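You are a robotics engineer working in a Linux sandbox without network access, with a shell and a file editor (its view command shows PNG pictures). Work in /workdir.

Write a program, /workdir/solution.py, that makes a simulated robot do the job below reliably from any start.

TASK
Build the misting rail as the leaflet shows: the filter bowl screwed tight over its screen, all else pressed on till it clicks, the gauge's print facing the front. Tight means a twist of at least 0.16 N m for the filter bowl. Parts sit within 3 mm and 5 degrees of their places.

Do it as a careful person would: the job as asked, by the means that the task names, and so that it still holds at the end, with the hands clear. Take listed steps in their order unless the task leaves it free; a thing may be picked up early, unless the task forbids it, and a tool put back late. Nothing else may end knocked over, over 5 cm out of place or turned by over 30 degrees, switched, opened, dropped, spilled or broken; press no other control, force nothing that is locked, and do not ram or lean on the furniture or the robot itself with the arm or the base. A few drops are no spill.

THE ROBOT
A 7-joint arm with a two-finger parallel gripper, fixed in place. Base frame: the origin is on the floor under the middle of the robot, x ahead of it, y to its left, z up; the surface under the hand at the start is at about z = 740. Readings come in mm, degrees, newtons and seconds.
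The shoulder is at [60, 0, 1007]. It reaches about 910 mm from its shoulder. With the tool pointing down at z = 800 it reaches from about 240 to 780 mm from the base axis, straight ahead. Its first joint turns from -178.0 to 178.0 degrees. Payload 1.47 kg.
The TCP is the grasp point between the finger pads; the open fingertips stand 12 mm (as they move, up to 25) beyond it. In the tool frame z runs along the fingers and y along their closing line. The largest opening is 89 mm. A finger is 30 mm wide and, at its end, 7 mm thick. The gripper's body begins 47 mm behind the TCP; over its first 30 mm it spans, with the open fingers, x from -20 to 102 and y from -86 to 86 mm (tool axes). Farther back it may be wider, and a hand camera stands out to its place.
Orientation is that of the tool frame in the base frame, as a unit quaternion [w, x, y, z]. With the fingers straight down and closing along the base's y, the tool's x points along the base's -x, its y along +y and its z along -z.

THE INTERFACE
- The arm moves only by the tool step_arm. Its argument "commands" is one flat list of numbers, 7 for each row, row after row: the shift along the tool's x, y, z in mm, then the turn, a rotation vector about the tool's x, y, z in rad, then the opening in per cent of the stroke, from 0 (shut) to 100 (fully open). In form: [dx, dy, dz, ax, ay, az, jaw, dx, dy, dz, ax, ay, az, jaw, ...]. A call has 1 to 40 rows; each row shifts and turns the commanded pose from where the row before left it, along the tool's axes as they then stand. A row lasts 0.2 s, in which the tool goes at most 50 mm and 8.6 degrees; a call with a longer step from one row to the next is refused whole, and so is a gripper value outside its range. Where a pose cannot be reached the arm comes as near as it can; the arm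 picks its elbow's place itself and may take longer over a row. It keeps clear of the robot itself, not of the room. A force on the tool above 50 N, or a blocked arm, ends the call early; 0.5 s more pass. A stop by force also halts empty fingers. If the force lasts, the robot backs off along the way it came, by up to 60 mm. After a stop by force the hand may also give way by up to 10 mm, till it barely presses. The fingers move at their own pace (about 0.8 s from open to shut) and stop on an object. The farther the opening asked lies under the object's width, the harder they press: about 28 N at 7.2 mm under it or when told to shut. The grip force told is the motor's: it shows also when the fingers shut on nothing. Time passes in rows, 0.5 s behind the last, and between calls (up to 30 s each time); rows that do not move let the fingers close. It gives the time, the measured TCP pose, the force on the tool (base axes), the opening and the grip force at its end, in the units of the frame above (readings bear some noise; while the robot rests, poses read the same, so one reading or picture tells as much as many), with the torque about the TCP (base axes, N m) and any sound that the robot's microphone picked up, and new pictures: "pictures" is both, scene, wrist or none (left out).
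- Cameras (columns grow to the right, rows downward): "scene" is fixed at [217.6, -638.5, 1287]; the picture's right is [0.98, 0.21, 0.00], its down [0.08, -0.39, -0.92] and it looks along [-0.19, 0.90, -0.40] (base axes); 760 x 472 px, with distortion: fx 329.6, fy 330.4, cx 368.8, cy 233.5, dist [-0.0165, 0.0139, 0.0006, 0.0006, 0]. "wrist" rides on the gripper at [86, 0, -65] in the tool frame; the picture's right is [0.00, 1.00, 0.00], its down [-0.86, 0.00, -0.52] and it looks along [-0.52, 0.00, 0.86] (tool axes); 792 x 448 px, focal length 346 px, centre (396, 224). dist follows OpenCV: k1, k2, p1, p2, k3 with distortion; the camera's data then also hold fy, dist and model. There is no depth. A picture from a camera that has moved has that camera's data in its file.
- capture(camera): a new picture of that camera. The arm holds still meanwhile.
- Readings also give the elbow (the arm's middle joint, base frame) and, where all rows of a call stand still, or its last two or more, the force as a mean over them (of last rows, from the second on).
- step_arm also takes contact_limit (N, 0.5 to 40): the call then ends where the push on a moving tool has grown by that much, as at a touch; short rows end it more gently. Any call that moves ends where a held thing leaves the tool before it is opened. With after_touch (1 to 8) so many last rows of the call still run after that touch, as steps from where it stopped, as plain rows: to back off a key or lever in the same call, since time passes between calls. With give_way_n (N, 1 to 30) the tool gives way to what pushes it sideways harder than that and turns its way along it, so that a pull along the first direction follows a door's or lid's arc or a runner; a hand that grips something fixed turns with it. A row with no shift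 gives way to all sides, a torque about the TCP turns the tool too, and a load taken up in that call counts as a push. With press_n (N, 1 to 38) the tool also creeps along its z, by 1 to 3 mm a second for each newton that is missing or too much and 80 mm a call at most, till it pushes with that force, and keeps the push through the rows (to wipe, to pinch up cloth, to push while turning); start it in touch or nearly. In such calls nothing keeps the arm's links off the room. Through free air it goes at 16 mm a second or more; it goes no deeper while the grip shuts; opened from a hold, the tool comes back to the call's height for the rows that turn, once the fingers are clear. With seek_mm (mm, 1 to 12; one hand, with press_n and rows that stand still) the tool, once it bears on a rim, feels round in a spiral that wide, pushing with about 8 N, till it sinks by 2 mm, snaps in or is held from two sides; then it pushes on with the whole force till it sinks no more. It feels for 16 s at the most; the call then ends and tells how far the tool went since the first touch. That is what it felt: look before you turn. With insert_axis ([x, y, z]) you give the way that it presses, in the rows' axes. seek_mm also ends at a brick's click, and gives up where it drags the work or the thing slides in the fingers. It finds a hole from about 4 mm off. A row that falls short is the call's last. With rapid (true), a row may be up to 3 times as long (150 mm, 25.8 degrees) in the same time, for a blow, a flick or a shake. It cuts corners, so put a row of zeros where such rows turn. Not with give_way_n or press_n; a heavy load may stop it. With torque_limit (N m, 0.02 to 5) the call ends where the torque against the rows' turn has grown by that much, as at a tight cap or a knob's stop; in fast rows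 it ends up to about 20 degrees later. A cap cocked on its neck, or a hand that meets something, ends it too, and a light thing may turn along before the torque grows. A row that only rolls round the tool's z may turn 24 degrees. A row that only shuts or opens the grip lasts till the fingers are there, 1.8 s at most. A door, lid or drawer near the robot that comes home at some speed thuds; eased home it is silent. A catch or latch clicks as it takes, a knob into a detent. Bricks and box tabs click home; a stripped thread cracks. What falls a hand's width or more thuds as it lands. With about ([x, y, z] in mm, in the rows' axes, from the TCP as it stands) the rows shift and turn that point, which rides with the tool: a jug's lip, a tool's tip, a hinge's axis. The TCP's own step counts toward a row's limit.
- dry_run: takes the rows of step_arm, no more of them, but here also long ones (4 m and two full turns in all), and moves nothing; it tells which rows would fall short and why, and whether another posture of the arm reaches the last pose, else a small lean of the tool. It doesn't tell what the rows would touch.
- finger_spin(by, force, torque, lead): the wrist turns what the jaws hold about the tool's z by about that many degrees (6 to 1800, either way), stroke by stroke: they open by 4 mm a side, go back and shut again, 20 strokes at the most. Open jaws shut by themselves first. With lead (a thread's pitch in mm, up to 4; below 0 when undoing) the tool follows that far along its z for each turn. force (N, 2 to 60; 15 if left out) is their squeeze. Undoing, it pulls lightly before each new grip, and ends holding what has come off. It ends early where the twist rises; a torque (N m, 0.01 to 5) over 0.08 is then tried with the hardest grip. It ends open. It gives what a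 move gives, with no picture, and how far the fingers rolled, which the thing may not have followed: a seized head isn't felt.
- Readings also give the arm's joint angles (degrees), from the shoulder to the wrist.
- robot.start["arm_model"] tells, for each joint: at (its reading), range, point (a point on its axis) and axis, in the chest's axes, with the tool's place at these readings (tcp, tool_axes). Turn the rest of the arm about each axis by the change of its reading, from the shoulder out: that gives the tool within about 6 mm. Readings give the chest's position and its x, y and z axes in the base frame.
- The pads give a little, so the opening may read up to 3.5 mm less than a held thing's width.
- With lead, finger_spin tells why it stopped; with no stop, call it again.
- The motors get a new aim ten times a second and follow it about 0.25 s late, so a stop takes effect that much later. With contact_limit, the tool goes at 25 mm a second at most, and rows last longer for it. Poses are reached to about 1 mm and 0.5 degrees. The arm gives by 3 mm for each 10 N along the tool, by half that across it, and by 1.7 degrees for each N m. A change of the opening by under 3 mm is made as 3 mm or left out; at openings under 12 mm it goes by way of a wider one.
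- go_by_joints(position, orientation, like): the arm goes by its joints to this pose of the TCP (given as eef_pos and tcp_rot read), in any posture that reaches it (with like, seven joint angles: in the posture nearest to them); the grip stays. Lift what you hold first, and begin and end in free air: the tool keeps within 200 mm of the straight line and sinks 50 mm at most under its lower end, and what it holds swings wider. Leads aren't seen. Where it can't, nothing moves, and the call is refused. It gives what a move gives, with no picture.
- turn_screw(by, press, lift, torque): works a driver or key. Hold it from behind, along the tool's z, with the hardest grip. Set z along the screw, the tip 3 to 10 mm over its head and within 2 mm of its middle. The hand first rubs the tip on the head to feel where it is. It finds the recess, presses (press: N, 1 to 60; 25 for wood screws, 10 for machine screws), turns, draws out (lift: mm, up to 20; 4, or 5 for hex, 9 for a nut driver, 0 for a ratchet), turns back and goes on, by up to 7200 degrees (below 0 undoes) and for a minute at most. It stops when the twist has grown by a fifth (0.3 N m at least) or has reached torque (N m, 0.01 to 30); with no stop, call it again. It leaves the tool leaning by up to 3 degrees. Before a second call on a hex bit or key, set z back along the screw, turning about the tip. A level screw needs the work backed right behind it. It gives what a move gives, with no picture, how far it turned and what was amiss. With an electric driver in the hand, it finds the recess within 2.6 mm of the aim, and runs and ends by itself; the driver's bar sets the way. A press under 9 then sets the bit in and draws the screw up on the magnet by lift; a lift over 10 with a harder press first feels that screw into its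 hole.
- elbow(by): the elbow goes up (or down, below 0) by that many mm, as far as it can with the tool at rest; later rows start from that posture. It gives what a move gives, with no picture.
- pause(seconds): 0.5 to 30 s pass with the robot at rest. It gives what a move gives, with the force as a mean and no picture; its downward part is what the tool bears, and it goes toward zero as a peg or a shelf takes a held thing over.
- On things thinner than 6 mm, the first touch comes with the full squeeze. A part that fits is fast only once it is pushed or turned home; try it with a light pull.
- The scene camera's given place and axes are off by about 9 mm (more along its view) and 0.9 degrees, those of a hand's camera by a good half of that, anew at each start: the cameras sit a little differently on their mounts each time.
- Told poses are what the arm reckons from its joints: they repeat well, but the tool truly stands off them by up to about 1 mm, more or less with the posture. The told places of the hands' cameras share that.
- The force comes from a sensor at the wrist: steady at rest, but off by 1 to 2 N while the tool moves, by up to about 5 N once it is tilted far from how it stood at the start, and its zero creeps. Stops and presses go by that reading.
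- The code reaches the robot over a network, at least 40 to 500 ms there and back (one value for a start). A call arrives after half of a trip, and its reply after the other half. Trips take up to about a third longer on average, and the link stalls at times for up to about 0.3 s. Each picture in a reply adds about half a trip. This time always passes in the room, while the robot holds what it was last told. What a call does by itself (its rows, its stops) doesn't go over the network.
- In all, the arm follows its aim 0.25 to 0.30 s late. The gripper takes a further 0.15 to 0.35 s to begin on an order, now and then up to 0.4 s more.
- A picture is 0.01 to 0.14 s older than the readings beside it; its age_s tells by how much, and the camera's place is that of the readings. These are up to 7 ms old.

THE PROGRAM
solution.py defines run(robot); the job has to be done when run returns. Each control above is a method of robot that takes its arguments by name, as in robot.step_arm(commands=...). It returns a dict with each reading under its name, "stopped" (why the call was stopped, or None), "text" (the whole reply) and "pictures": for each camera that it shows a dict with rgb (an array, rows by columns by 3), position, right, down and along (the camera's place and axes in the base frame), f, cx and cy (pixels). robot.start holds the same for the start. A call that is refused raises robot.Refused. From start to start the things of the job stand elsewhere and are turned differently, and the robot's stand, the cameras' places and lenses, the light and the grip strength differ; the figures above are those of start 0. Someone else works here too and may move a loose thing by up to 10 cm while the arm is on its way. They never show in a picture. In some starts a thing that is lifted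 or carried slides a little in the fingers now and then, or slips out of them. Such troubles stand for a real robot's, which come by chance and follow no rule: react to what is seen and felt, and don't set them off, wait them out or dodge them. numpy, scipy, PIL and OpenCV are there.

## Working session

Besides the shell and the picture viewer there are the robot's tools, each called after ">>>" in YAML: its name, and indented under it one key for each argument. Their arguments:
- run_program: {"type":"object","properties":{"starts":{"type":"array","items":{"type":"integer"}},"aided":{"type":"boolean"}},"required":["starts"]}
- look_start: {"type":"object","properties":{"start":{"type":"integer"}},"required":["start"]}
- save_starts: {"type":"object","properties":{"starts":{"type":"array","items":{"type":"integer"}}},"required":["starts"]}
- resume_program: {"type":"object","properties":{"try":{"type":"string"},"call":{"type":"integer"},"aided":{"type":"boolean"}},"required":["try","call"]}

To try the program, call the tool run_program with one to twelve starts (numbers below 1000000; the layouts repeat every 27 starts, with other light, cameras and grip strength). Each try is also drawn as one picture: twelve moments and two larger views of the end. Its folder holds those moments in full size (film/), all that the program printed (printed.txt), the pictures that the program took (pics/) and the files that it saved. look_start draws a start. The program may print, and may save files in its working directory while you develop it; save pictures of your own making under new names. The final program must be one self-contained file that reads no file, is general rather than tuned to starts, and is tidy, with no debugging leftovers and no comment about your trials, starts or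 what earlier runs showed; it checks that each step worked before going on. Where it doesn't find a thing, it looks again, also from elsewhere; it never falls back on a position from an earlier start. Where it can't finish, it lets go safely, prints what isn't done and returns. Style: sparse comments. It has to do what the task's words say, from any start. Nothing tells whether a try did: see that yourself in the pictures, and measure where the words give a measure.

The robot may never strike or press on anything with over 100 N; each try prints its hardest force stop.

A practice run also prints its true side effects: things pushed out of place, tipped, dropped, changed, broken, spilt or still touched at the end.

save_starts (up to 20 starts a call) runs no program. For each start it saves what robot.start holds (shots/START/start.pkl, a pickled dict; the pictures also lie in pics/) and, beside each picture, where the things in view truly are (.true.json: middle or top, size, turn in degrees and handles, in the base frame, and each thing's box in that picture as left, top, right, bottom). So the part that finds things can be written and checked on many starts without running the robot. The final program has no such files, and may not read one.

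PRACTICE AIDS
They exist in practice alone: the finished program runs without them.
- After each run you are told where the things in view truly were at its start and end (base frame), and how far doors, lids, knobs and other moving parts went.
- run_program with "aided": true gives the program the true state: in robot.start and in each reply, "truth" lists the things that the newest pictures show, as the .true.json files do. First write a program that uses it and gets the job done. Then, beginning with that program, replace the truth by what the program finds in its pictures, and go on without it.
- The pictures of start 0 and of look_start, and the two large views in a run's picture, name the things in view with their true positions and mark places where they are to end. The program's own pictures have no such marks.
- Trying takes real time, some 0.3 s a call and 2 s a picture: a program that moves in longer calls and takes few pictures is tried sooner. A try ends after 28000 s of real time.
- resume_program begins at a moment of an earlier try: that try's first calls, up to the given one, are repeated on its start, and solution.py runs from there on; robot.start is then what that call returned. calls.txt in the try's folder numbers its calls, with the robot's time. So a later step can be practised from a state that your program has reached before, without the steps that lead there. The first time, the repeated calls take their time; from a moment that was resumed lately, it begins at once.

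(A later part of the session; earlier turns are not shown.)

>>> run_program:
  starts: [407,408,409,410,411,412,413]

```text
start 407: the program ran to its end; ended at 996 s after 530 calls; force stops 0; side effects: none; picture: runs/083_start407/film.png
truly, at the start (base frame, mm): mist manifold middle [301.0, 501.0, 768.0], turned -171.0 degrees; filter screen middle [-11.0, 559.0, 757.0], turned -84.0 degrees; filter bowl middle [68.0, 569.0, 759.0], turned 10.0 degrees; valve wheel middle [-10.0, 621.0, 753.0], turned -34.0 degrees; pressure gauge middle [132.0, 314.0, 755.0], turned 46.0 degrees; long riser middle [321.0, 385.0, 808.0], turned -25.0 degrees; blue nozzle middle [525.0, 478.0, 750.0], turned -87.0 degrees; short riser middle [441.0, 329.0, 788.0], turned -25.0 degrees; orange nozzle middle [580.0, 399.0, 750.0], turned -64.0 degrees; short riser middle [401.0, 347.0, 788.0], turned -25.0 degrees; orange nozzle middle [587.0, 342.0, 750.0], turned -2.0 degrees; long riser middle [361.0, 366.0, 808.0], turned -25.0 degrees; blue nozzle middle [521.0, 295.0, 750.0], turned -18.0 degrees; misting rail leaflet middle [379.0, 720.0, 873.0], turned 2.0 degrees; pink seedling pot middle [-175.0, 478.0, 787.0], turned 81.0 degrees; yellow seedling pot middle [-175.0, 578.0, 787.0], turned 90.0 degrees
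truly, at the end (base frame, mm): mist manifold middle [302.0, 501.0, 768.0], turned -171.0 degrees; filter screen middle [431.0, 521.0, 801.0], turned -135.0 degrees; filter bowl middle [432.0, 521.0, 804.0], turned -26.0 degrees; valve wheel middle [378.0, 513.0, 789.0], turned -66.0 degrees; pressure gauge middle [323.0, 504.0, 791.0], turned -171.0 degrees; long riser middle [274.0, 496.0, 830.0], turned -16.0 degrees; blue nozzle middle [149.0, 477.0, 885.0], turned 160.0 degrees; short riser middle [232.0, 490.0, 810.0], turned 3.0 degrees; orange nozzle middle [191.0, 483.0, 845.0], turned -172.0 degrees; short riser middle [191.0, 483.0, 810.0], turned -6.0 degrees; orange nozzle middle [232.0, 490.0, 845.0], turned -70.0 degrees; long riser middle [149.0, 477.0, 830.0], turned 3.0 degrees; blue nozzle middle [274.0, 496.0, 885.0], turned -21.0 degrees
Setback: the filter screen is not where it was seen.
The misting rail is built.

start 408: the program ran to its end; ended at 1057 s after 527 calls; force stops 0; side effects: none; picture: runs/083_start408/film.png
truly, at the start (base frame, mm): mist manifold middle [195.0, 619.0, 768.0], turned -179.0 degrees; filter screen middle [-83.0, 602.0, 757.0], turned -46.0 degrees; filter bowl middle [28.0, 459.0, 767.0], turned 33.0 degrees; valve wheel middle [85.0, 534.0, 753.0], turned -83.0 degrees; pressure gauge middle [-1.0, 526.0, 755.0], turned 97.0 degrees; long riser middle [136.0, 453.0, 808.0], turned -10.0 degrees; blue nozzle middle [429.0, 493.0, 750.0], turned 97.0 degrees; short riser middle [266.0, 431.0, 788.0], turned -10.0 degrees; orange nozzle middle [349.0, 480.0, 750.0], turned 90.0 degrees; short riser middle [223.0, 439.0, 788.0], turned -10.0 degrees; orange nozzle middle [371.0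, 407.0, 750.0], turned -78.0 degrees; long riser middle [179.0, 446.0, 808.0], turned -10.0 degrees; blue nozzle middle [272.0, 532.0, 750.0], turned 64.0 degrees; peg strip middle [201.0, 442.0, 753.0], turned -10.0 degrees
truly, at the end (base frame, mm): mist manifold middle [195.0, 619.0, 768.0], turned -179.0 degrees; filter screen middle [327.0, 620.0, 801.0], turned -75.0 degrees; filter bowl middle [327.0, 621.0, 804.0], turned 8.0 degrees; valve wheel middle [272.0, 620.0, 789.0], turned -43.0 degrees; pressure gauge middle [217.0, 619.0, 791.0], turned -179.0 degrees; long riser middle [167.0, 619.0, 830.0], turned -9.0 degrees; blue nozzle middle [41.0, 617.0, 885.0], turned -89.0 degrees; short riser middle [125.0, 618.0, 810.0], turned 11.0 degrees; orange nozzle middle [125.0, 618.0, 845.0], turned -104.0 degrees; short riser middle [83.0, 617.0, 810.0], turned -8.0 degrees; orange nozzle middle [83.0, 618.0, 845.0], turned -79.0 degrees; long riser middle [41.0, 617.0, 830.0], turned 10.0 degrees; blue nozzle middle [167.0, 619.0, 885.0], turned -65.0 degrees
The misting rail is built.

start 409: the program ran to its end; ended at 938 s after 492 calls; force stops 0; side effects: none; picture: runs/083_start409/film.png
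truly, at the start (base frame, mm): mist manifold middle [469.0, 287.0, 768.0], turned 134.0 degrees; filter screen middle [227.0, 351.0, 757.0], turned -110.0 degrees; filter bowl middle [433.0, 543.0, 767.0], turned -83.0 degrees; valve wheel middle [250.0, 547.0, 753.0], turned 166.0 degrees; pressure gauge middle [223.0, 271.0, 755.0], turned -104.0 degrees; long riser middle [362.0, 196.0, 808.0], turned -29.0 degrees; blue nozzle middle [617.0, 276.0, 750.0], turned -27.0 degrees; short riser middle [477.0, 131.0, 788.0], turned -29.0 degrees; orange nozzle middle [594.0, 52.0, 750.0], turned -14.0 degrees; short riser middle [438.0, 153.0, 788.0], turned -29.0 degrees; orange nozzle middle [332.0, 139.0, 750.0], turned -16.0 degrees; long riser middle [400.0, 174.0, 808.0], turned -29.0 degrees; blue nozzle middle [539.0, 85.0, 750.0], turned -153.0 degrees; blue seedling pot middle [84.0, 522.0, 787.0], turned 54.0 degrees; pink seedling pot middle [144.0, 603.0, 787.0], turned 36.0 degrees; yellow seedling pot middle [214.0, 674.0, 787.0], turned 45.0 degrees
truly, at the end (base frame, mm): mist manifold middle [468.0, 286.0, 768.0], turned 134.0 degrees; filter screen middle [559.0, 191.0, 801.0], turned -157.0 degrees; filter bowl middle [560.0, 191.0, 804.0], turned -117.0 degrees; valve wheel middle [522.0, 231.0, 789.0], turned 110.0 degrees; pressure gauge middle [483.0, 270.0, 791.0], turned 135.0 degrees; long riser middle [449.0, 306.0, 830.0], turned -26.0 degrees; blue nozzle middle [449.0, 306.0, 885.0], turned -49.0 degrees; short riser middle [420.0, 336.0, 810.0], turned -5.0 degrees; orange nozzle middle [420.0, 336.0, 845.0], turned -156.0 degrees; short riser middle [390.0, 367.0, 810.0], turned -45.0 degrees; orange nozzle middle [390.0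, 367.0, 845.0], turned 132.0 degrees; long riser middle [361.0, 397.0, 830.0], turned -6.0 degrees; blue nozzle middle [361.0, 397.0, 885.0], turned 130.0 degrees
The misting rail is built.

start 410: the program ran to its end; ended at 1227 s after 623 calls; force stops 0; side effects: none; picture: runs/083_start410/film.png
truly, at the start (base frame, mm): mist manifold middle [724.0, 224.0, 768.0], turned 90.0 degrees; filter screen middle [688.0, 568.0, 757.0], turned -126.0 degrees; filter bowl middle [662.0, 472.0, 759.0], turned 44.0 degrees; valve wheel middle [519.0, 428.0, 753.0], turned -18.0 degrees; pressure gauge middle [586.0, 357.0, 755.0], turned 36.0 degrees; long riser middle [525.0, 269.0, 808.0], turned -104.0 degrees; blue nozzle middle [616.0, 264.0, 750.0], turned -83.0 degrees; short riser middle [492.0, 141.0, 788.0], turned -104.0 degrees; orange nozzle middle [553.0, 19.0, 750.0], turned 113.0 degrees; short riser middle [503.0, 183.0, 788.0], turned -104.0 degrees; orange nozzle middle [620.0, 195.0, 750.0], turned 22.0 degrees; long riser middle [514.0, 226.0, 808.0], turned -104.0 degrees; blue nozzle middle [438.0, 12.0, 750.0], turned -14.0 degrees; peg strip middle [509.0, 205.0, 753.0], turned -104.0 degrees
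truly, at the end (base frame, mm): mist manifold middle [724.0, 224.0, 768.0], turned 90.0 degrees; filter screen middle [723.0, 91.0, 801.0], turned -166.0 degrees; filter bowl middle [723.0, 92.0, 804.0], turned 85.0 degrees; valve wheel middle [723.0, 147.0, 789.0], turned -88.0 degrees; pressure gauge middle [724.0, 202.0, 791.0], turned 90.0 degrees; long riser middle [724.0, 378.0, 830.0], turned -104.0 degrees; blue nozzle middle [724.0, 378.0, 885.0], turned -150.0 degrees; short riser middle [724.0, 294.0, 810.0], turned -14.0 degrees; orange nozzle middle [724.0, 294.0, 845.0], turned -156.0 degrees; short riser middle [724.0, 336.0, 810.0], turned -83.0 degrees; orange nozzle middle [724.0, 336.0, 845.0], turned -146.0 degrees; long riser middle [724.0, 252.0, 830.0], turned -16.0 degrees; blue nozzle middle [724.0, 252.0, 885.0], turned -151.0 degrees
Setback: the filter bowl is not where it was seen.
The misting rail is built.

start 411: the program ran to its end; ended at 1070 s after 603 calls; force stops 0; side effects: none; picture: runs/083_start411/film.png
truly, at the start (base frame, mm): mist manifold middle [659.0, 234.0, 768.0], turned -93.0 degrees; filter screen middle [568.0, 485.0, 757.0], turned -139.0 degrees; filter bowl middle [658.0, 497.0, 759.0], turned 10.0 degrees; valve wheel middle [550.0, 160.0, 753.0], turned -105.0 degrees; pressure gauge middle [492.0, 424.0, 755.0], turned -136.0 degrees; long riser middle [458.0, 281.0, 808.0], turned -90.0 degrees; blue nozzle middle [573.0, -16.0, 750.0], turned 76.0 degrees; short riser middle [458.0, 149.0, 788.0], turned -90.0 degrees; orange nozzle middle [525.0, 73.0, 750.0], turned 60.0 degrees; short riser middle [458.0, 193.0, 788.0], turned -90.0 degrees; orange nozzle middle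 [437.0, -43.0, 750.0], turned -174.0 degrees; long riser middle [458.0, 237.0, 808.0], turned -90.0 degrees; blue nozzle middle [478.0, 58.0, 750.0], turned 155.0 degrees; peg strip middle [458.0, 215.0, 753.0], turned -90.0 degrees
truly, at the end (base frame, mm): mist manifold middle [651.0, 228.0, 768.0], turned -93.0 degrees; filter screen middle [657.0, 360.0, 801.0], turned -152.0 degrees; filter bowl middle [658.0, 360.0, 804.0], turned -53.0 degrees; valve wheel middle [655.0, 305.0, 789.0], turned -130.0 degrees; pressure gauge middle [652.0, 250.0, 791.0], turned -93.0 degrees; long riser middle [650.0, 200.0, 830.0], turned -103.0 degrees; blue nozzle middle [650.0, 200.0, 885.0], turned 140.0 degrees; short riser middle [647.0, 158.0, 810.0], turned -93.0 degrees; orange nozzle middle [647.0, 158.0, 845.0], turned -162.0 degrees; short riser middle [645.0, 116.0, 810.0], turned -112.0 degrees; orange nozzle middle [645.0, 116.0, 845.0], turned -124.0 degrees; long riser middle [643.0, 74.0, 830.0], turned -113.0 degrees; blue nozzle middle [643.0, 74.0, 885.0], turned -83.0 degrees
The misting rail is built.

start 412: the program ran to its end; ended at 953 s after 542 calls; force stops 0; side effects: none; picture: runs/083_start412/film.png
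truly, at the start (base frame, mm): mist manifold middle [707.0, 145.0, 768.0], turned 87.0 degrees; filter screen middle [539.0, 467.0, 757.0], turned 24.0 degrees; filter bowl middle [724.0, 391.0, 759.0], turned 137.0 degrees; valve wheel middle [607.0, 248.0, 753.0], turned -103.0 degrees; pressure gauge middle [482.0, 376.0, 755.0], turned 90.0 degrees; long riser middle [478.0, 286.0, 808.0], turned -97.0 degrees; blue nozzle middle [566.0, 151.0, 750.0], turned 101.0 degrees; short riser middle [463.0, 155.0, 788.0], turned -97.0 degrees; orange nozzle middle [492.0, -22.0, 750.0], turned -45.0 degrees; short riser middle [468.0, 199.0, 788.0], turned -97.0 degrees; orange nozzle middle [535.0, 91.0, 750.0], turned 24.0 degrees; long riser middle [473.0, 242.0, 808.0], turned -97.0 degrees; blue nozzle middle [549.0, -68.0, 750.0], turned -137.0 degrees; peg strip middle [471.0, 220.0, 753.0], turned -97.0 degrees
truly, at the end (base frame, mm): mist manifold middle [706.0, 145.0, 768.0], turned 87.0 degrees; filter screen middle [699.0, 13.0, 801.0], turned -16.0 degrees; filter bowl middle [700.0, 13.0, 804.0], turned -84.0 degrees; valve wheel middle [703.0, 68.0, 789.0], turned -65.0 degrees; pressure gauge middle [705.0, 123.0, 791.0], turned 88.0 degrees; long riser middle [714.0, 299.0, 830.0], turned -109.0 degrees; blue nozzle middle [708.0, 173.0, 885.0], turned -163.0 degrees; short riser middle [710.0, 215.0, 810.0], turned -170.0 degrees; orange nozzle middle [712.0, 257.0, 845.0], turned 168.0 degrees; short riser middle [712.0, 257.0, 810.0], turned -149.0 degrees; orange nozzle middle [710.0, 215.0, 845.0], turned 177.0 degrees; long riser middle [708.0, 173.0, 830.0], turned -110.0 degrees; blue nozzle middle [714.0, 299.0, 885.0], turned 138.0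 degrees
The misting rail is built.

start 413: the program ran to its end; ended at 1000 s after 560 calls; force stops 0; side effects: none; picture: runs/083_start413/film.png
truly, at the start (base frame, mm): mist manifold middle [271.0, 536.0, 768.0], turned 177.0 degrees; filter screen middle [-46.0, 526.0, 757.0], turned -94.0 degrees; filter bowl middle [-9.0, 656.0, 759.0], turned 101.0 degrees; valve wheel middle [87.0, 637.0, 753.0], turned 78.0 degrees; pressure gauge middle [-12.0, 388.0, 755.0], turned 14.0 degrees; long riser middle [179.0, 371.0, 808.0], turned -4.0 degrees; blue nozzle middle [482.0, 433.0, 750.0], turned -97.0 degrees; short riser middle [311.0, 362.0, 788.0], turned -4.0 degrees; orange nozzle middle [524.0, 617.0, 750.0], turned -156.0 degrees; short riser middle [267.0, 365.0, 788.0], turned -4.0 degrees; orange nozzle middle [469.0, 374.0, 750.0], turned 78.0 degrees; long riser middle [223.0, 368.0, 808.0], turned -4.0 degrees; blue nozzle middle [544.0, 478.0, 750.0], turned -108.0 degrees; peg strip middle [245.0, 366.0, 753.0], turned -4.0 degrees; blue seedling pot middle [-210.0, 428.0, 787.0], turned 99.0 degrees
truly, at the end (base frame, mm): mist manifold middle [271.0, 536.0, 768.0], turned 176.0 degrees; filter screen middle [402.0, 527.0, 801.0], turned -131.0 degrees; filter bowl middle [403.0, 528.0, 804.0], turned -114.0 degrees; valve wheel middle [348.0, 531.0, 789.0], turned 34.0 degrees; pressure gauge middle [293.0, 535.0, 791.0], turned 176.0 degrees; long riser middle [118.0, 545.0, 830.0], turned 14.0 degrees; blue nozzle middle [118.0, 545.0, 885.0], turned -174.0 degrees; short riser middle [202.0, 540.0, 810.0], turned 13.0 degrees; orange nozzle middle [160.0, 543.0, 845.0], turned 147.0 degrees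; short riser middle [160.0, 543.0, 810.0], turned -31.0 degrees; orange nozzle middle [201.0, 540.0, 845.0], turned -93.0 degrees; long riser middle [243.0, 538.0, 830.0], turned 2.0 degrees; blue nozzle middle [243.0, 538.0, 885.0], turned -1.0 degrees
The misting rail is built.
```

>>> run_program:
  starts: [414,415,416,417,418,419,420]

```text
start 414: the program ran to its end; ended at 987 s after 582 calls; force stops 0; side effects: none; picture: runs/084_start414/film.png
truly, at the start (base frame, mm): mist manifold middle [719.0, 123.0, 768.0], turned 116.0 degrees; filter screen middle [559.0, 482.0, 757.0], turned -60.0 degrees; filter bowl middle [775.0, 439.0, 759.0], turned -172.0 degrees; valve wheel middle [700.0, 507.0, 753.0], turned -13.0 degrees; pressure gauge middle [645.0, 378.0, 755.0], turned 58.0 degrees; long riser middle [530.0, 282.0, 808.0], turned -84.0 degrees; blue nozzle middle [495.0, -42.0, 750.0], turned -141.0 degrees; short riser middle [544.0, 151.0, 788.0], turned -84.0 degrees; orange nozzle middle [571.0, -48.0, 750.0], turned -15.0 degrees; short riser middle [540.0, 195.0, 788.0], turned -84.0 degrees; orange nozzle middle [629.0, -132.0, 750.0], turned -161.0 degrees; long riser middle [535.0, 238.0, 808.0], turned -84.0 degrees; blue nozzle middle [509.0, -96.0, 750.0], turned -120.0 degrees; peg strip middle [537.0, 217.0, 753.0], turned -84.0 degrees
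truly, at the end (base frame, mm): mist manifold middle [698.0, 122.0, 768.0], turned 116.0 degrees; filter screen middle [755.0, 3.0, 801.0], turned -105.0 degrees; filter bowl middle [755.0, 3.0, 804.0], turned -67.0 degrees; valve wheel middle [732.0, 53.0, 789.0], turned -118.0 degrees; pressure gauge middle [708.0, 102.0, 791.0], turned 116.0 degrees; long riser middle [686.0, 147.0, 830.0], turned -98.0 degrees; blue nozzle middle [686.0, 147.0, 885.0], turned -164.0 degrees; short riser middle [668.0, 185.0, 810.0], turned -78.0 degrees; orange nozzle middle [650.0, 223.0, 845.0], turned 116.0 degrees; short riser middle [650.0, 223.0, 810.0], turned -99.0 degrees; orange nozzle middle [668.0, 185.0, 845.0], turned -164.0 degrees; long riser middle [632.0, 261.0, 830.0], turned -89.0 degrees; blue nozzle middle [632.0, 261.0, 885.0], turned -154.0 degrees
The misting rail is built.

start 415: the program ran to its end; ended at 1607 s after 773 calls; force stops 0; side effects: none; picture: runs/084_start415/film.png
truly, at the start (base frame, mm): mist manifold middle [757.0, 119.0, 768.0], turned -79.0 degrees; filter screen middle [577.0, 408.0, 757.0], turned 154.0 degrees; filter bowl middle [732.0, 355.0, 759.0], turned 28.0 degrees; valve wheel middle [639.0, 342.0, 753.0], turned 73.0 degrees; pressure gauge middle [588.0, 270.0, 755.0], turned 31.0 degrees; long riser middle [611.0, 117.0, 808.0], turned -87.0 degrees; blue nozzle middle [860.0, -111.0, 750.0], turned 179.0 degrees; short riser middle [617.0, -15.0, 788.0], turned -87.0 degrees; orange nozzle middle [629.0, -116.0, 750.0], turned -148.0 degrees; short riser middle [615.0, 29.0, 788.0], turned -87.0 degrees; orange nozzle middle [540.0, -25.0, 750.0], turned -44.0 degrees; long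 riser middle [613.0, 73.0, 808.0], turned -87.0 degrees; blue nozzle middle [711.0, -100.0, 750.0], turned 35.0 degrees; peg strip middle [614.0, 51.0, 753.0], turned -87.0 degrees; blue seedling pot middle [578.0, 610.0, 787.0], turned 9.0 degrees
truly, at the end (base frame, mm): mist manifold middle [705.0, 122.0, 768.0], turned -78.0 degrees; filter screen middle [678.0, 251.0, 801.0], turned 145.0 degrees; filter bowl middle [678.0, 251.0, 804.0], turned 128.0 degrees; valve wheel middle [689.0, 198.0, 789.0], turned 46.0 degrees; pressure gauge middle [700.0, 144.0, 791.0], turned -79.0 degrees; long riser middle [735.0, -29.0, 830.0], turned -107.0 degrees; blue nozzle middle [735.0, -29.0, 885.0], turned -109.0 degrees; short riser middle [719.0, 53.0, 810.0], turned -76.0 degrees; orange nozzle middle [727.0, 12.0, 845.0], turned -169.0 degrees; short riser middle [727.0, 12.0, 810.0], turned -93.0 degrees; orange nozzle middle [719.0, 53.0, 845.0], turned -168.0 degrees; long riser middle [710.0, 95.0, 830.0], turned -84.0 degrees; blue nozzle middle [710.0, 95.0, 885.0], turned 142.0 degrees
Setback: the short riser does not go onto its place.
The misting rail is built.

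start 416: the program ran to its end; ended at 1037 s after 588 calls; force stops 0; side effects: none; picture: runs/084_start416/film.png
truly, at the start (base frame, mm): mist manifold middle [704.0, 225.0, 768.0], turned -90.0 degrees; filter screen middle [555.0, 351.0, 757.0], turned -143.0 degrees; filter bowl middle [746.0, 513.0, 759.0], turned 144.0 degrees; valve wheel middle [476.0, 528.0, 753.0], turned 25.0 degrees; pressure gauge middle [509.0, 416.0, 755.0], turned -135.0 degrees; long riser middle [517.0, 253.0, 808.0], turned -80.0 degrees; blue nozzle middle [440.0, -33.0, 750.0], turned -139.0 degrees; short riser middle [541.0, 123.0, 788.0], turned -80.0 degrees; orange nozzle middle [640.0, -39.0, 750.0], turned -104.0 degrees; short riser middle [533.0, 167.0, 788.0], turned -80.0 degrees; orange nozzle middle [455.0, 158.0, 750.0], turned 106.0 degrees; long riser middle [525.0, 210.0, 808.0], turned -80.0 degrees; blue nozzle middle [598.0, 198.0, 750.0], turned -95.0 degrees
truly, at the end (base frame, mm): mist manifold middle [673.0, 204.0, 768.0], turned -89.0 degrees; filter screen middle [671.0, 336.0, 801.0], turned -153.0 degrees; filter bowl middle [672.0, 336.0, 804.0], turned 42.0 degrees; valve wheel middle [672.0, 281.0, 789.0], turned -4.0 degrees; pressure gauge middle [673.0, 226.0, 791.0], turned -90.0 degrees; long riser middle [675.0, 51.0, 830.0], turned -110.0 degrees; blue nozzle middle [674.0, 176.0, 885.0], turned 130.0 degrees; short riser middle [674.0, 135.0, 810.0], turned -79.0 degrees; orange nozzle middle [675.0, 93.0, 845.0], turned -90.0 degrees; short riser middle [675.0, 93.0, 810.0], turned -98.0 degrees; orange nozzle middle [674.0, 134.0, 845.0], turned -135.0 degrees; long riser middle [674.0, 176.0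, 830.0], turned -89.0 degrees; blue nozzle middle [675.0, 50.0, 885.0], turned 177.0 degrees
The misting rail is built.

start 417: the program ran to its end; ended at 1207 s after 616 calls; force stops 0; side effects: none; picture: runs/084_start417/film.png
truly, at the start (base frame, mm): mist manifold middle [671.0, 325.0, 768.0], turned -83.0 degrees; filter screen middle [414.0, 510.0, 757.0], turned 158.0 degrees; filter bowl middle [594.0, 602.0, 759.0], turned 20.0 degrees; valve wheel middle [553.0, 444.0, 753.0], turned -168.0 degrees; pressure gauge middle [490.0, 515.0, 755.0], turned -161.0 degrees; long riser middle [428.0, 368.0, 808.0], turned -102.0 degrees; blue nozzle middle [490.0, 232.0, 750.0], turned 91.0 degrees; short riser middle [401.0, 239.0, 788.0], turned -102.0 degrees; orange nozzle middle [542.0, 249.0, 750.0], turned 32.0 degrees; short riser middle [410.0, 282.0, 788.0], turned -102.0 degrees; orange nozzle middle [582.0, -9.0, 750.0], turned 94.0 degrees; long riser middle [419.0, 325.0, 808.0], turned -102.0 degrees; blue nozzle middle [501.0, 4.0, 750.0], turned -105.0 degrees; peg strip middle [414.0, 303.0, 753.0], turned -102.0 degrees; blue seedling pot middle [478.0, 760.0, 787.0], turned 9.0 degrees
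truly, at the end (base frame, mm): mist manifold middle [644.0, 279.0, 768.0], turned -83.0 degrees; filter screen middle [627.0, 410.0, 801.0], turned 140.0 degrees; filter bowl middle [627.0, 410.0, 804.0], turned -168.0 degrees; valve wheel middle [634.0, 355.0, 789.0], turned 171.0 degrees; pressure gauge middle [641.0, 301.0, 791.0], turned -83.0 degrees; long riser middle [663.0, 126.0, 830.0], turned -135.0 degrees; blue nozzle middle [647.0, 251.0, 885.0], turned 117.0 degrees; short riser middle [652.0, 209.0, 810.0], turned -134.0 degrees; orange nozzle middle [657.0, 168.0, 845.0], turned -68.0 degrees; short riser middle [658.0, 168.0, 810.0], turned -142.0 degrees; orange nozzle middle [652.0, 209.0, 845.0], turned -162.0 degrees; long riser middle [647.0, 251.0, 830.0], turned -124.0 degrees; blue nozzle middle [663.0, 126.0, 885.0], turned 85.0 degrees
Setback: the blue nozzle is not where it was seen.
The misting rail is built.

start 418: the program ran to its end; ended at 976 s after 545 calls; force stops 0; side effects: none; picture: runs/084_start418/film.png
truly, at the start (base frame, mm): mist manifold middle [728.0, 108.0, 768.0], turned -86.0 degrees; filter screen middle [625.0, 455.0, 757.0], turned -82.0 degrees; filter bowl middle [682.0, 614.0, 767.0], turned -89.0 degrees; valve wheel middle [672.0, 474.0, 753.0], turned 165.0 degrees; pressure gauge middle [522.0, 548.0, 755.0], turned 20.0 degrees; long riser middle [616.0, 339.0, 808.0], turned -127.0 degrees; blue nozzle middle [570.0, 83.0, 750.0], turned -112.0 degrees; short riser middle [537.0, 234.0, 788.0], turned -127.0 degrees; orange nozzle middle [530.0, 155.0, 750.0], turned 109.0 degrees; short riser middle [564.0, 269.0, 788.0], turned -127.0 degrees; orange nozzle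 middle [521.0, 66.0, 750.0], turned 92.0 degrees; long riser middle [590.0, 304.0, 808.0], turned -127.0 degrees; blue nozzle middle [606.0, 24.0, 750.0], turned 3.0 degrees; peg strip middle [577.0, 287.0, 753.0], turned -127.0 degrees
truly, at the end (base frame, mm): mist manifold middle [728.0, 109.0, 768.0], turned -86.0 degrees; filter screen middle [717.0, 240.0, 801.0], turned -92.0 degrees; filter bowl middle [718.0, 240.0, 804.0], turned -3.0 degrees; valve wheel middle [722.0, 185.0, 789.0], turned -172.0 degrees; pressure gauge middle [726.0, 130.0, 791.0], turned -86.0 degrees; long riser middle [739.0, -45.0, 830.0], turned -163.0 degrees; blue nozzle middle [740.0, -45.0, 885.0], turned 166.0 degrees; short riser middle [733.0, 39.0, 810.0], turned -147.0 degrees; orange nozzle middle [733.0, 39.0, 845.0], turned -175.0 degrees; short riser middle [736.0, -3.0, 810.0], turned -82.0 degrees; orange nozzle middle [736.0, -3.0, 845.0], turned -160.0 degrees; long riser middle [730.0, 81.0, 830.0], turned -153.0 degrees; blue nozzle middle [730.0, 81.0, 885.0], turned 106.0 degrees
Setback: the blue nozzle is not where it was seen.
The misting rail is built.

start 419: the program ran to its end; ended at 989 s after 550 calls; force stops 0; side effects: none; picture: runs/084_start419/film.png
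truly, at the start (base frame, mm): mist manifold middle [704.0, 158.0, 768.0], turned -94.0 degrees; filter screen middle [623.0, 333.0, 757.0], turned -24.0 degrees; filter bowl middle [644.0, 419.0, 759.0], turned 78.0 degrees; valve wheel middle [582.0, 151.0, 753.0], turned 158.0 degrees; pressure gauge middle [521.0, 266.0, 755.0], turned -22.0 degrees; long riser middle [513.0, 176.0, 808.0], turned -89.0 degrees; blue nozzle middle [591.0, 17.0, 750.0], turned 103.0 degrees; short riser middle [515.0, 44.0, 788.0], turned -89.0 degrees; orange nozzle middle [508.0, -156.0, 750.0], turned 128.0 degrees; short riser middle [515.0, 88.0, 788.0], turned -89.0 degrees; orange nozzle middle [497.0, -105.0, 750.0], turned -85.0 degrees; long riser middle [514.0, 132.0, 808.0], turned -89.0 degrees; blue nozzle middle [440.0, 33.0, 750.0], turned -168.0 degrees; peg strip middle [514.0, 110.0, 753.0], turned -89.0 degrees; pale slat middle [673.0, -445.0, 747.0], turned 1.0 degrees; pale slat middle [673.0, -495.0, 747.0], turned -1.0 degrees
truly, at the end (base frame, mm): mist manifold middle [686.0, 155.0, 768.0], turned -94.0 degrees; filter screen middle [694.0, 286.0, 801.0], turned -30.0 degrees; filter bowl middle [695.0, 287.0, 804.0], turned -44.0 degrees; valve wheel middle [691.0, 232.0, 789.0], turned 104.0 degrees; pressure gauge middle [688.0, 177.0, 791.0], turned -94.0 degrees; long riser middle [684.0, 127.0, 830.0], turned -103.0 degrees; blue nozzle middle [676.0, 1.0, 885.0], turned -83.0 degrees; short riser middle [682.0, 85.0, 810.0], turned -83.0 degrees; orange nozzle middle [682.0, 85.0, 845.0], turned -174.0 degrees; short riser middle [679.0, 43.0, 810.0], turned -114.0 degrees; orange nozzle middle [679.0, 43.0, 845.0], turned -91.0 degrees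; long riser middle [676.0, 1.0, 830.0], turned -102.0 degrees; blue nozzle middle [684.0, 127.0, 885.0], turned 135.0 degrees
The misting rail is built.

start 420: the program ran to its end; ended at 1009 s after 537 calls; force stops 0; side effects: none; picture: runs/084_start420/film.png
truly, at the start (base frame, mm): mist manifold middle [666.0, 78.0, 768.0], turned 97.0 degrees; filter screen middle [662.0, 475.0, 757.0], turned 73.0 degrees; filter bowl middle [601.0, 431.0, 767.0], turned -84.0 degrees; valve wheel middle [698.0, 354.0, 753.0], turned -119.0 degrees; pressure gauge middle [613.0, 355.0, 755.0], turned 42.0 degrees; long riser middle [465.0, 215.0, 808.0], turned -92.0 degrees; blue nozzle middle [523.0, 269.0, 750.0], turned 27.0 degrees; short riser middle [460.0, 83.0, 788.0], turned -92.0 degrees; orange nozzle middle [485.0, -53.0, 750.0], turned 172.0 degrees; short riser middle [462.0, 127.0, 788.0], turned -92.0 degrees; orange nozzle middle [417.0, -8.0, 750.0], turned -77.0 degrees; long riser middle [463.0, 171.0, 808.0], turned -92.0 degrees; blue nozzle middle [576.0, 196.0, 750.0], turned 99.0 degrees; peg strip middle [462.0, 149.0, 753.0], turned -92.0 degrees
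truly, at the end (base frame, mm): mist manifold middle [666.0, 78.0, 768.0], turned 97.0 degrees; filter screen middle [681.0, -53.0, 801.0], turned 16.0 degrees; filter bowl middle [681.0, -53.0, 804.0], turned -122.0 degrees; valve wheel middle [675.0, 2.0, 789.0], turned 159.0 degrees; pressure gauge middle [668.0, 57.0, 791.0], turned 97.0 degrees; long riser middle [662.0, 106.0, 830.0], turned -115.0 degrees; blue nozzle middle [662.0, 106.0, 885.0], turned -174.0 degrees; short riser middle [657.0, 148.0, 810.0], turned -85.0 degrees; orange nozzle middle [657.0, 148.0, 845.0], turned 176.0 degrees; short riser middle [652.0, 190.0, 810.0], turned -105.0 degrees; orange nozzle middle [653.0, 190.0, 845.0], turned -174.0 degrees; long riser middle [648.0, 231.0, 830.0], turned -94.0 degrees; blue nozzle middle [648.0, 231.0, 885.0], turned -174.0 degrees
Setback: the blue nozzle is not where it was seen.
The misting rail is built.
```

>>> run_program:
  starts: [421,422,423,424,425,426]

```text
start 421: the program ran to its end; ended at 1037 s after 523 calls; force stops 0; side effects: none; picture: runs/085_start421/film.png
truly, at the start (base frame, mm): mist manifold middle [608.0, 194.0, 768.0], turned -102.0 degrees; filter screen middle [405.0, 380.0, 757.0], turned -87.0 degrees; filter bowl middle [601.0, 456.0, 767.0], turned -117.0 degrees; valve wheel middle [446.0, 208.0, 753.0], turned 57.0 degrees; pressure gauge middle [466.0, 352.0, 755.0], turned 126.0 degrees; long riser middle [411.0, 119.0, 808.0], turned -96.0 degrees; blue nozzle middle [595.0, -78.0, 750.0], turned 67.0 degrees; short riser middle [397.0, -12.0, 788.0], turned -96.0 degrees; orange nozzle middle [470.0, -11.0, 750.0], turned 114.0 degrees; short riser middle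 [402.0, 31.0, 788.0], turned -96.0 degrees; orange nozzle middle [471.0, -127.0, 750.0], turned -31.0 degrees; long riser middle [407.0, 75.0, 808.0], turned -96.0 degrees; blue nozzle middle [453.0, -75.0, 750.0], turned 162.0 degrees; peg strip middle [404.0, 53.0, 753.0], turned -96.0 degrees
truly, at the end (base frame, mm): mist manifold middle [608.0, 194.0, 768.0], turned -102.0 degrees; filter screen middle [635.0, 323.0, 801.0], turned -105.0 degrees; filter bowl middle [635.0, 323.0, 804.0], turned -123.0 degrees; valve wheel middle [624.0, 269.0, 789.0], turned 45.0 degrees; pressure gauge middle [612.0, 216.0, 791.0], turned -102.0 degrees; long riser middle [575.0, 44.0, 830.0], turned -109.0 degrees; blue nozzle middle [602.0, 167.0, 885.0], turned 110.0 degrees; short riser middle [593.0, 126.0, 810.0], turned -85.0 degrees; orange nozzle middle [584.0, 85.0, 845.0], turned -103.0 degrees; short riser middle [584.0, 85.0, 810.0], turned -109.0 degrees; orange nozzle middle [593.0, 126.0, 845.0], turned -170.0 degrees; long riser middle [602.0, 167.0, 830.0], turned -86.0 degrees; blue nozzle middle [575.0, 43.0, 885.0], turned -105.0 degrees
Setback: the valve wheel is not where it was seen.
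The misting rail is built.

start 422: the program ran to its end; ended at 1106 s after 528 calls; force stops 0; side effects: none; picture: runs/085_start422/film.png
truly, at the start (base frame, mm): mist manifold middle [640.0, 229.0, 768.0], turned 130.0 degrees; filter screen middle [264.0, 453.0, 757.0], turned -114.0 degrees; filter bowl middle [383.0, 491.0, 759.0], turned 80.0 degrees; valve wheel middle [271.0, 569.0, 753.0], turned 135.0 degrees; pressure gauge middle [298.0, 291.0, 755.0], turned -22.0 degrees; long riser middle [441.0, 163.0, 808.0], turned -37.0 degrees; blue nozzle middle [542.0, -31.0, 750.0], turned 88.0 degrees; short riser middle [547.0, 84.0, 788.0], turned -37.0 degrees; orange nozzle middle [563.0, 153.0, 750.0], turned -17.0 degrees; short riser middle [511.0, 110.0, 788.0], turned -37.0 degrees; orange nozzle middle [410.0, 377.0, 750.0], turned 94.0 degrees; long riser middle [476.0, 137.0, 808.0], turned -37.0 degrees; blue nozzle middle [623.0, 30.0, 750.0], turned 161.0 degrees; peg strip middle [494.0, 123.0, 753.0], turned -37.0 degrees; misting rail leaflet middle [684.0, 445.0, 873.0], turned -43.0 degrees
truly, at the end (base frame, mm): mist manifold middle [640.0, 229.0, 768.0], turned 130.0 degrees; filter screen middle [723.0, 127.0, 801.0], turned -166.0 degrees; filter bowl middle [724.0, 127.0, 804.0], turned -68.0 degrees; valve wheel middle [689.0, 169.0, 789.0], turned 66.0 degrees; pressure gauge middle [654.0, 212.0, 791.0], turned 129.0 degrees; long riser middle [622.0, 250.0, 830.0], turned -24.0 degrees; blue nozzle middle [542.0, 348.0, 885.0], turned -142.0 degrees; short riser middle [596.0, 283.0, 810.0], turned -17.0 degrees; orange nozzle middle [569.0, 315.0, 845.0], turned 129.0 degrees;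 short riser middle [569.0, 315.0, 810.0], turned -68.0 degrees; orange nozzle middle [596.0, 283.0, 845.0], turned -161.0 degrees; long riser middle [542.0, 348.0, 830.0], turned -18.0 degrees; blue nozzle middle [622.0, 250.0, 885.0], turned -100.0 degrees
Setback: the blue nozzle is not where it was seen.
The misting rail is built.

start 423: the program ran to its end; ended at 1084 s after 557 calls; force stops 0; side effects: none; picture: runs/085_start423/film.png
truly, at the start (base frame, mm): mist manifold middle [622.0, 249.0, 768.0], turned -85.0 degrees; filter screen middle [583.0, 540.0, 757.0], turned -96.0 degrees; filter bowl middle [559.0, 477.0, 759.0], turned -47.0 degrees; valve wheel middle [434.0, 476.0, 753.0], turned -29.0 degrees; pressure gauge middle [447.0, 334.0, 755.0], turned 137.0 degrees; long riser middle [419.0, 255.0, 808.0], turned -87.0 degrees; blue nozzle middle [423.0, -10.0, 750.0], turned -170.0 degrees; short riser middle [426.0, 123.0, 788.0], turned -87.0 degrees; orange nozzle middle [530.0, 8.0, 750.0], turned -64.0 degrees; short riser middle [423.0, 167.0, 788.0], turned -87.0 degrees; orange nozzle middle [341.0, 143.0, 750.0], turned -89.0 degrees; long riser middle [421.0, 211.0, 808.0], turned -87.0 degrees; blue nozzle middle [469.0, 39.0, 750.0], turned 112.0 degrees; pale slat middle [573.0, -395.0, 747.0], turned 1.0 degrees; pale slat middle [573.0, -445.0, 747.0], turned -1.0 degrees; pale slat middle [573.0, -495.0, 747.0], turned -1.0 degrees
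truly, at the end (base frame, mm): mist manifold middle [621.0, 249.0, 768.0], turned -85.0 degrees; filter screen middle [609.0, 380.0, 801.0], turned -112.0 degrees; filter bowl middle [610.0, 380.0, 804.0], turned 144.0 degrees; valve wheel middle [615.0, 325.0, 789.0], turned -76.0 degrees; pressure gauge middle [619.0, 271.0, 791.0], turned -85.0 degrees; long riser middle [635.0, 95.0, 830.0], turned -111.0 degrees; blue nozzle middle [624.0, 221.0, 885.0], turned 125.0 degrees; short riser middle [627.0, 179.0, 810.0], turned -92.0 degrees; orange nozzle middle [627.0, 179.0, 845.0], turned 91.0 degrees; short riser middle [631.0, 137.0, 810.0], turned -113.0 degrees; orange nozzle middle [631.0, 137.0, 845.0], turned -74.0 degrees; long riser middle [624.0, 221.0, 830.0], turned -93.0 degrees; blue nozzle middle [635.0, 95.0, 885.0], turned -85.0 degrees
Setback: the orange nozzle is not where it was seen.
The misting rail is built.

start 424: the program ran to its end; ended at 958 s after 512 calls; force stops 0; side effects: none; picture: runs/085_start424/film.png
truly, at the start (base frame, mm): mist manifold middle [473.0, 256.0, 768.0], turned 56.0 degrees; filter screen middle [56.0, 647.0, 757.0], turned -62.0 degrees; filter bowl middle [164.0, 792.0, 767.0], turned -41.0 degrees; valve wheel middle [81.0, 798.0, 753.0], turned -42.0 degrees; pressure gauge middle [112.0, 575.0, 755.0], turned -130.0 degrees; long riser middle [127.0, 460.0, 808.0], turned -38.0 degrees; blue nozzle middle [301.0, 397.0, 750.0], turned -30.0 degrees; short riser middle [231.0, 378.0, 788.0], turned -38.0 degrees; orange nozzle middle [100.0, 401.0, 750.0], turned -167.0 degrees; short riser middle [196.0, 405.0, 788.0], turned -38.0 degrees; orange nozzle middle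 [341.0, 332.0, 750.0], turned 176.0 degrees; long riser middle [161.0, 433.0, 808.0], turned -38.0 degrees; blue nozzle middle [144.0, 296.0, 750.0], turned -150.0 degrees; peg strip middle [179.0, 419.0, 753.0], turned -38.0 degrees; misting rail leaflet middle [386.0, 607.0, 873.0], turned -43.0 degrees
truly, at the end (base frame, mm): mist manifold middle [472.0, 256.0, 768.0], turned 56.0 degrees; filter screen middle [398.0, 147.0, 801.0], turned -126.0 degrees; filter bowl middle [398.0, 147.0, 804.0], turned -160.0 degrees; valve wheel middle [429.0, 193.0, 789.0], turned 135.0 degrees; pressure gauge middle [460.0, 238.0, 791.0], turned 56.0 degrees; long riser middle [488.0, 280.0, 830.0], turned -92.0 degrees; blue nozzle middle [488.0, 280.0, 885.0], turned 126.0 degrees; short riser middle [511.0, 315.0, 810.0], turned -73.0 degrees; orange nozzle middle [535.0, 349.0, 845.0], turned -44.0 degrees; short riser middle [535.0, 349.0, 810.0], turned -143.0 degrees; orange nozzle middle [511.0, 315.0, 845.0], turned 146.0 degrees; long riser middle [558.0, 384.0, 830.0], turned -112.0 degrees; blue nozzle middle [558.0, 384.0, 885.0], turned -54.0 degrees
The misting rail is built.

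start 425: the program ran to its end; ended at 1171 s after 625 calls; force stops 0; side effects: none; picture: runs/085_start425/film.png
truly, at the start (base frame, mm): mist manifold middle [646.0, 283.0, 768.0], turned -96.0 degrees; filter screen middle [494.0, 547.0, 757.0], turned 74.0 degrees; filter bowl middle [627.0, 640.0, 759.0], turned 55.0 degrees; valve wheel middle [401.0, 399.0, 753.0], turned 125.0 degrees; pressure gauge middle [429.0, 510.0, 755.0], turned -71.0 degrees; long riser middle [472.0, 383.0, 808.0], turned -92.0 degrees; blue nozzle middle [487.0, 480.0, 750.0], turned 163.0 degrees; short riser middle [468.0, 251.0, 788.0], turned -92.0 degrees; orange nozzle middle [544.0, 276.0, 750.0], turned 130.0 degrees; short riser middle [469.0, 295.0, 788.0], turned -92.0 degrees; orange nozzle middle [446.0, 186.0, 750.0], turned -172.0 degrees; long riser middle [471.0, 339.0, 808.0], turned -92.0 degrees; blue nozzle middle [384.0, 216.0, 750.0], turned 168.0 degrees
truly, at the end (base frame, mm): mist manifold middle [606.0, 283.0, 768.0], turned -96.0 degrees; filter screen middle [619.0, 414.0, 801.0], turned 66.0 degrees; filter bowl middle [619.0, 415.0, 804.0], turned -116.0 degrees; valve wheel middle [614.0, 360.0, 789.0], turned 160.0 degrees; pressure gauge middle [608.0, 305.0, 791.0], turned -96.0 degrees; long riser middle [591.0, 130.0, 830.0], turned -118.0 degrees; blue nozzle middle [591.0, 130.0, 885.0], turned -76.0 degrees; short riser middle [599.0, 214.0, 810.0], turned -99.0 degrees; orange nozzle middle [595.0, 172.0, 845.0], turned -128.0 degrees; short riser middle [595.0, 172.0, 810.0], turned -86.0 degrees; orange nozzle middle [599.0, 214.0, 845.0], turned -160.0 degrees; long riser middle [604.0, 255.0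, 830.0], turned -106.0 degrees; blue nozzle middle [604.0, 255.0, 885.0], turned 124.0 degrees
The misting rail is built.

start 426: the program ran to its end; ended at 1273 s after 665 calls; force stops 0; side effects: none; picture: runs/085_start426/film.png
truly, at the start (base frame, mm): mist manifold middle [622.0, 329.0, 768.0], turned -90.0 degrees; filter screen middle [654.0, 550.0, 757.0], turned -155.0 degrees; filter bowl middle [718.0, 559.0, 759.0], turned -9.0 degrees; valve wheel middle [478.0, 489.0, 753.0], turned 112.0 degrees; pressure gauge middle [493.0, 562.0, 755.0], turned -139.0 degrees; long riser middle [526.0, 415.0, 808.0], turned -99.0 degrees; blue nozzle middle [701.0, 214.0, 750.0], turned 149.0 degrees; short riser middle [506.0, 285.0, 788.0], turned -99.0 degrees; orange nozzle middle [412.0, 151.0, 750.0], turned -101.0 degrees; short riser middle [512.0, 328.0, 788.0], turned -99.0 degrees; orange nozzle middle [443.0, 49.0, 750.0], turned -135.0 degrees; long riser middle [519.0, 372.0, 808.0], turned -99.0 degrees; blue nozzle middle [449.0, 316.0, 750.0], turned -106.0 degrees; peg strip middle [516.0, 350.0, 753.0], turned -99.0 degrees
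truly, at the end (base frame, mm): mist manifold middle [606.0, 306.0, 768.0], turned -90.0 degrees; filter screen middle [605.0, 437.0, 801.0], turned -85.0 degrees; filter bowl middle [606.0, 438.0, 804.0], turned 174.0 degrees; valve wheel middle [606.0, 383.0, 789.0], turned 62.0 degrees; pressure gauge middle [606.0, 328.0, 791.0], turned -90.0 degrees; long riser middle [606.0, 152.0, 830.0], turned -118.0 degrees; blue nozzle middle [607.0, 152.0, 885.0], turned -127.0 degrees; short riser middle [606.0, 194.0, 810.0], turned -107.0 degrees; orange nozzle middle [606.0, 194.0, 845.0], turned -89.0 degrees; short riser middle [606.0, 236.0, 810.0], turned -109.0 degrees; orange nozzle middle [606.0, 236.0, 845.0], turned -159.0 degrees; long riser middle [606.0, 278.0, 830.0], turned -109.0 degrees; blue nozzle middle [606.0, 278.0, 885.0], turned 120.0 degrees
The misting rail is built.
```

```bash
cd /workdir && head -5 runs/084_start415/calls.txt | cut -c1-250; ls runs/084_start415/pics | grep png | tr '\n' ' '; ls runs/084_start415/film; sed -n 1,40p dev/pv.py
```

```text
1 3.9 s go_by_joints
2 5.3 s step_arm
3 8.2 s go_by_joints
4 10.5 s step_arm
5 13.3 s go_by_joints
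000_scene.png 000_wrist.png 002_wrist.png 005_wrist.png 008_wrist.png 011_wrist.png 013_wrist.png 016_wrist.png 019_wrist.png 021_wrist.png 024_wrist.png 026_wrist.png 029_wrist.png 032_wrist.png 034_wrist.png 037_wrist.png 039_wrist.png 042_wrist.png 046_wrist.png 049_wrist.png 052_wrist.png 054_wrist.png 057_wrist.png 098_wrist.png 100_wrist.png 105_wrist.png 118_wrist.png 137_wrist.png 150_wrist.png 163_wrist.png 173_wrist.png 185_wrist.png 197_wrist.png 199_wrist.png 216_wrist.png 229_wrist.png 231_wrist.png 252_wrist.png 255_wrist.png 259_wrist.png 271_wrist.png 279_wrist.png 284_wrist.png 299_wrist.png 309_wrist.png 328_wrist.png 339_wrist.png 527_wrist.png 538_wrist.png 541_wrist.png 544_wrist.png 555_wrist.png 574_wrist.png 584_wrist.png 604_wrist.png 613_wrist.png 615_wrist.png 639_wrist.png 651_wrist.png 682_wrist.png 695_wrist.png 697_wrist.png 729_wrist.png 747_wrist.png 749_wrist.png 781_wrist.png 800_wrist.png 831_wrist.png 833_wrist.png 00_0s.png
01_37s.png
02_111s.png
03_158s.png
04_246s.png
05_348s.png
06_587s.png
07_807s.png
08_993s.png
09_1168s.png
10_1437s.png
11_1607s.png
exec(open('/workdir/dev/env.py').read())
import json
def picview(f,cam,opening=88.8):
    j=json.load(open(f[:-3]+'json')); j['rgb']=cv2.imread(f)[...,::-1].copy()
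    R=np.column_stack([j['right'],j['down'],j['along']]); C=np.array([[0,1,0],[-.857,0,-.515],[-.515,0,.857]]).T
    rot=Rotation.from_matrix(R@C.T); pos=np.array(j['position'])-rot.as_matrix()@CAMERA_AT
    return View(dict(pictures={'wrist':j},eef_pos=pos,tcp_rot=np.roll(rot.as_quat(),1),gripper_width=opening),cam)
def resurvey(d):
    F=sorted(glob.glob(d+'/pics/*_wrist.png'))[1:]; cam=Camera()
    V=[picview(f,cam) for f in F[:21]]; cam.balance(V[:13]); lf=find_leaflets(V[:13]); rough=find_rail(V[:13],lf)
    rail=align_rail(V[13:16],rough,rough.stations,28,calibrate=True); rail=align_rail(V[13:21],rail,rail.stations,5,calibrate=True)
    b=Bench(Kinematics(pickle.load(open('/workdir/shots/0/start.pkl','rb')))); b.rail=rail; b.leaflets=lf
    return F,cam,V,b
```

```bash
cd /workdir && python - <<'E'
import cv2,numpy as np
d='runs/084_start415/pics/'
ims=[cv2.imread(d+f'{n}_wrist.png') for n in (328,339,527,555)]
cv2.imwrite('pics/m.png',np.vstack([np.hstack(ims[:2]),np.hstack(ims[2:])]))
E
cmp solution.py runs/085_start426/solution.py && cmp solution.py runs/082_start400/solution.py && echo same; cat runs/08[2-5]*/printed.txt | sort | uniq -c
```

```text
same
      4 Setback: the blue nozzle is not where it was seen.
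      3 Setback: the filter bowl is not where it was seen.
      1 Setback: the filter screen is not where it was seen.
      1 Setback: the orange nozzle is not where it was seen.
      1 Setback: the pressure gauge is not where it was seen.
      1 Setback: the short riser does not go onto its place.
      1 Setback: the valve wheel is not where it was seen.
     27 The misting rail is built.
```

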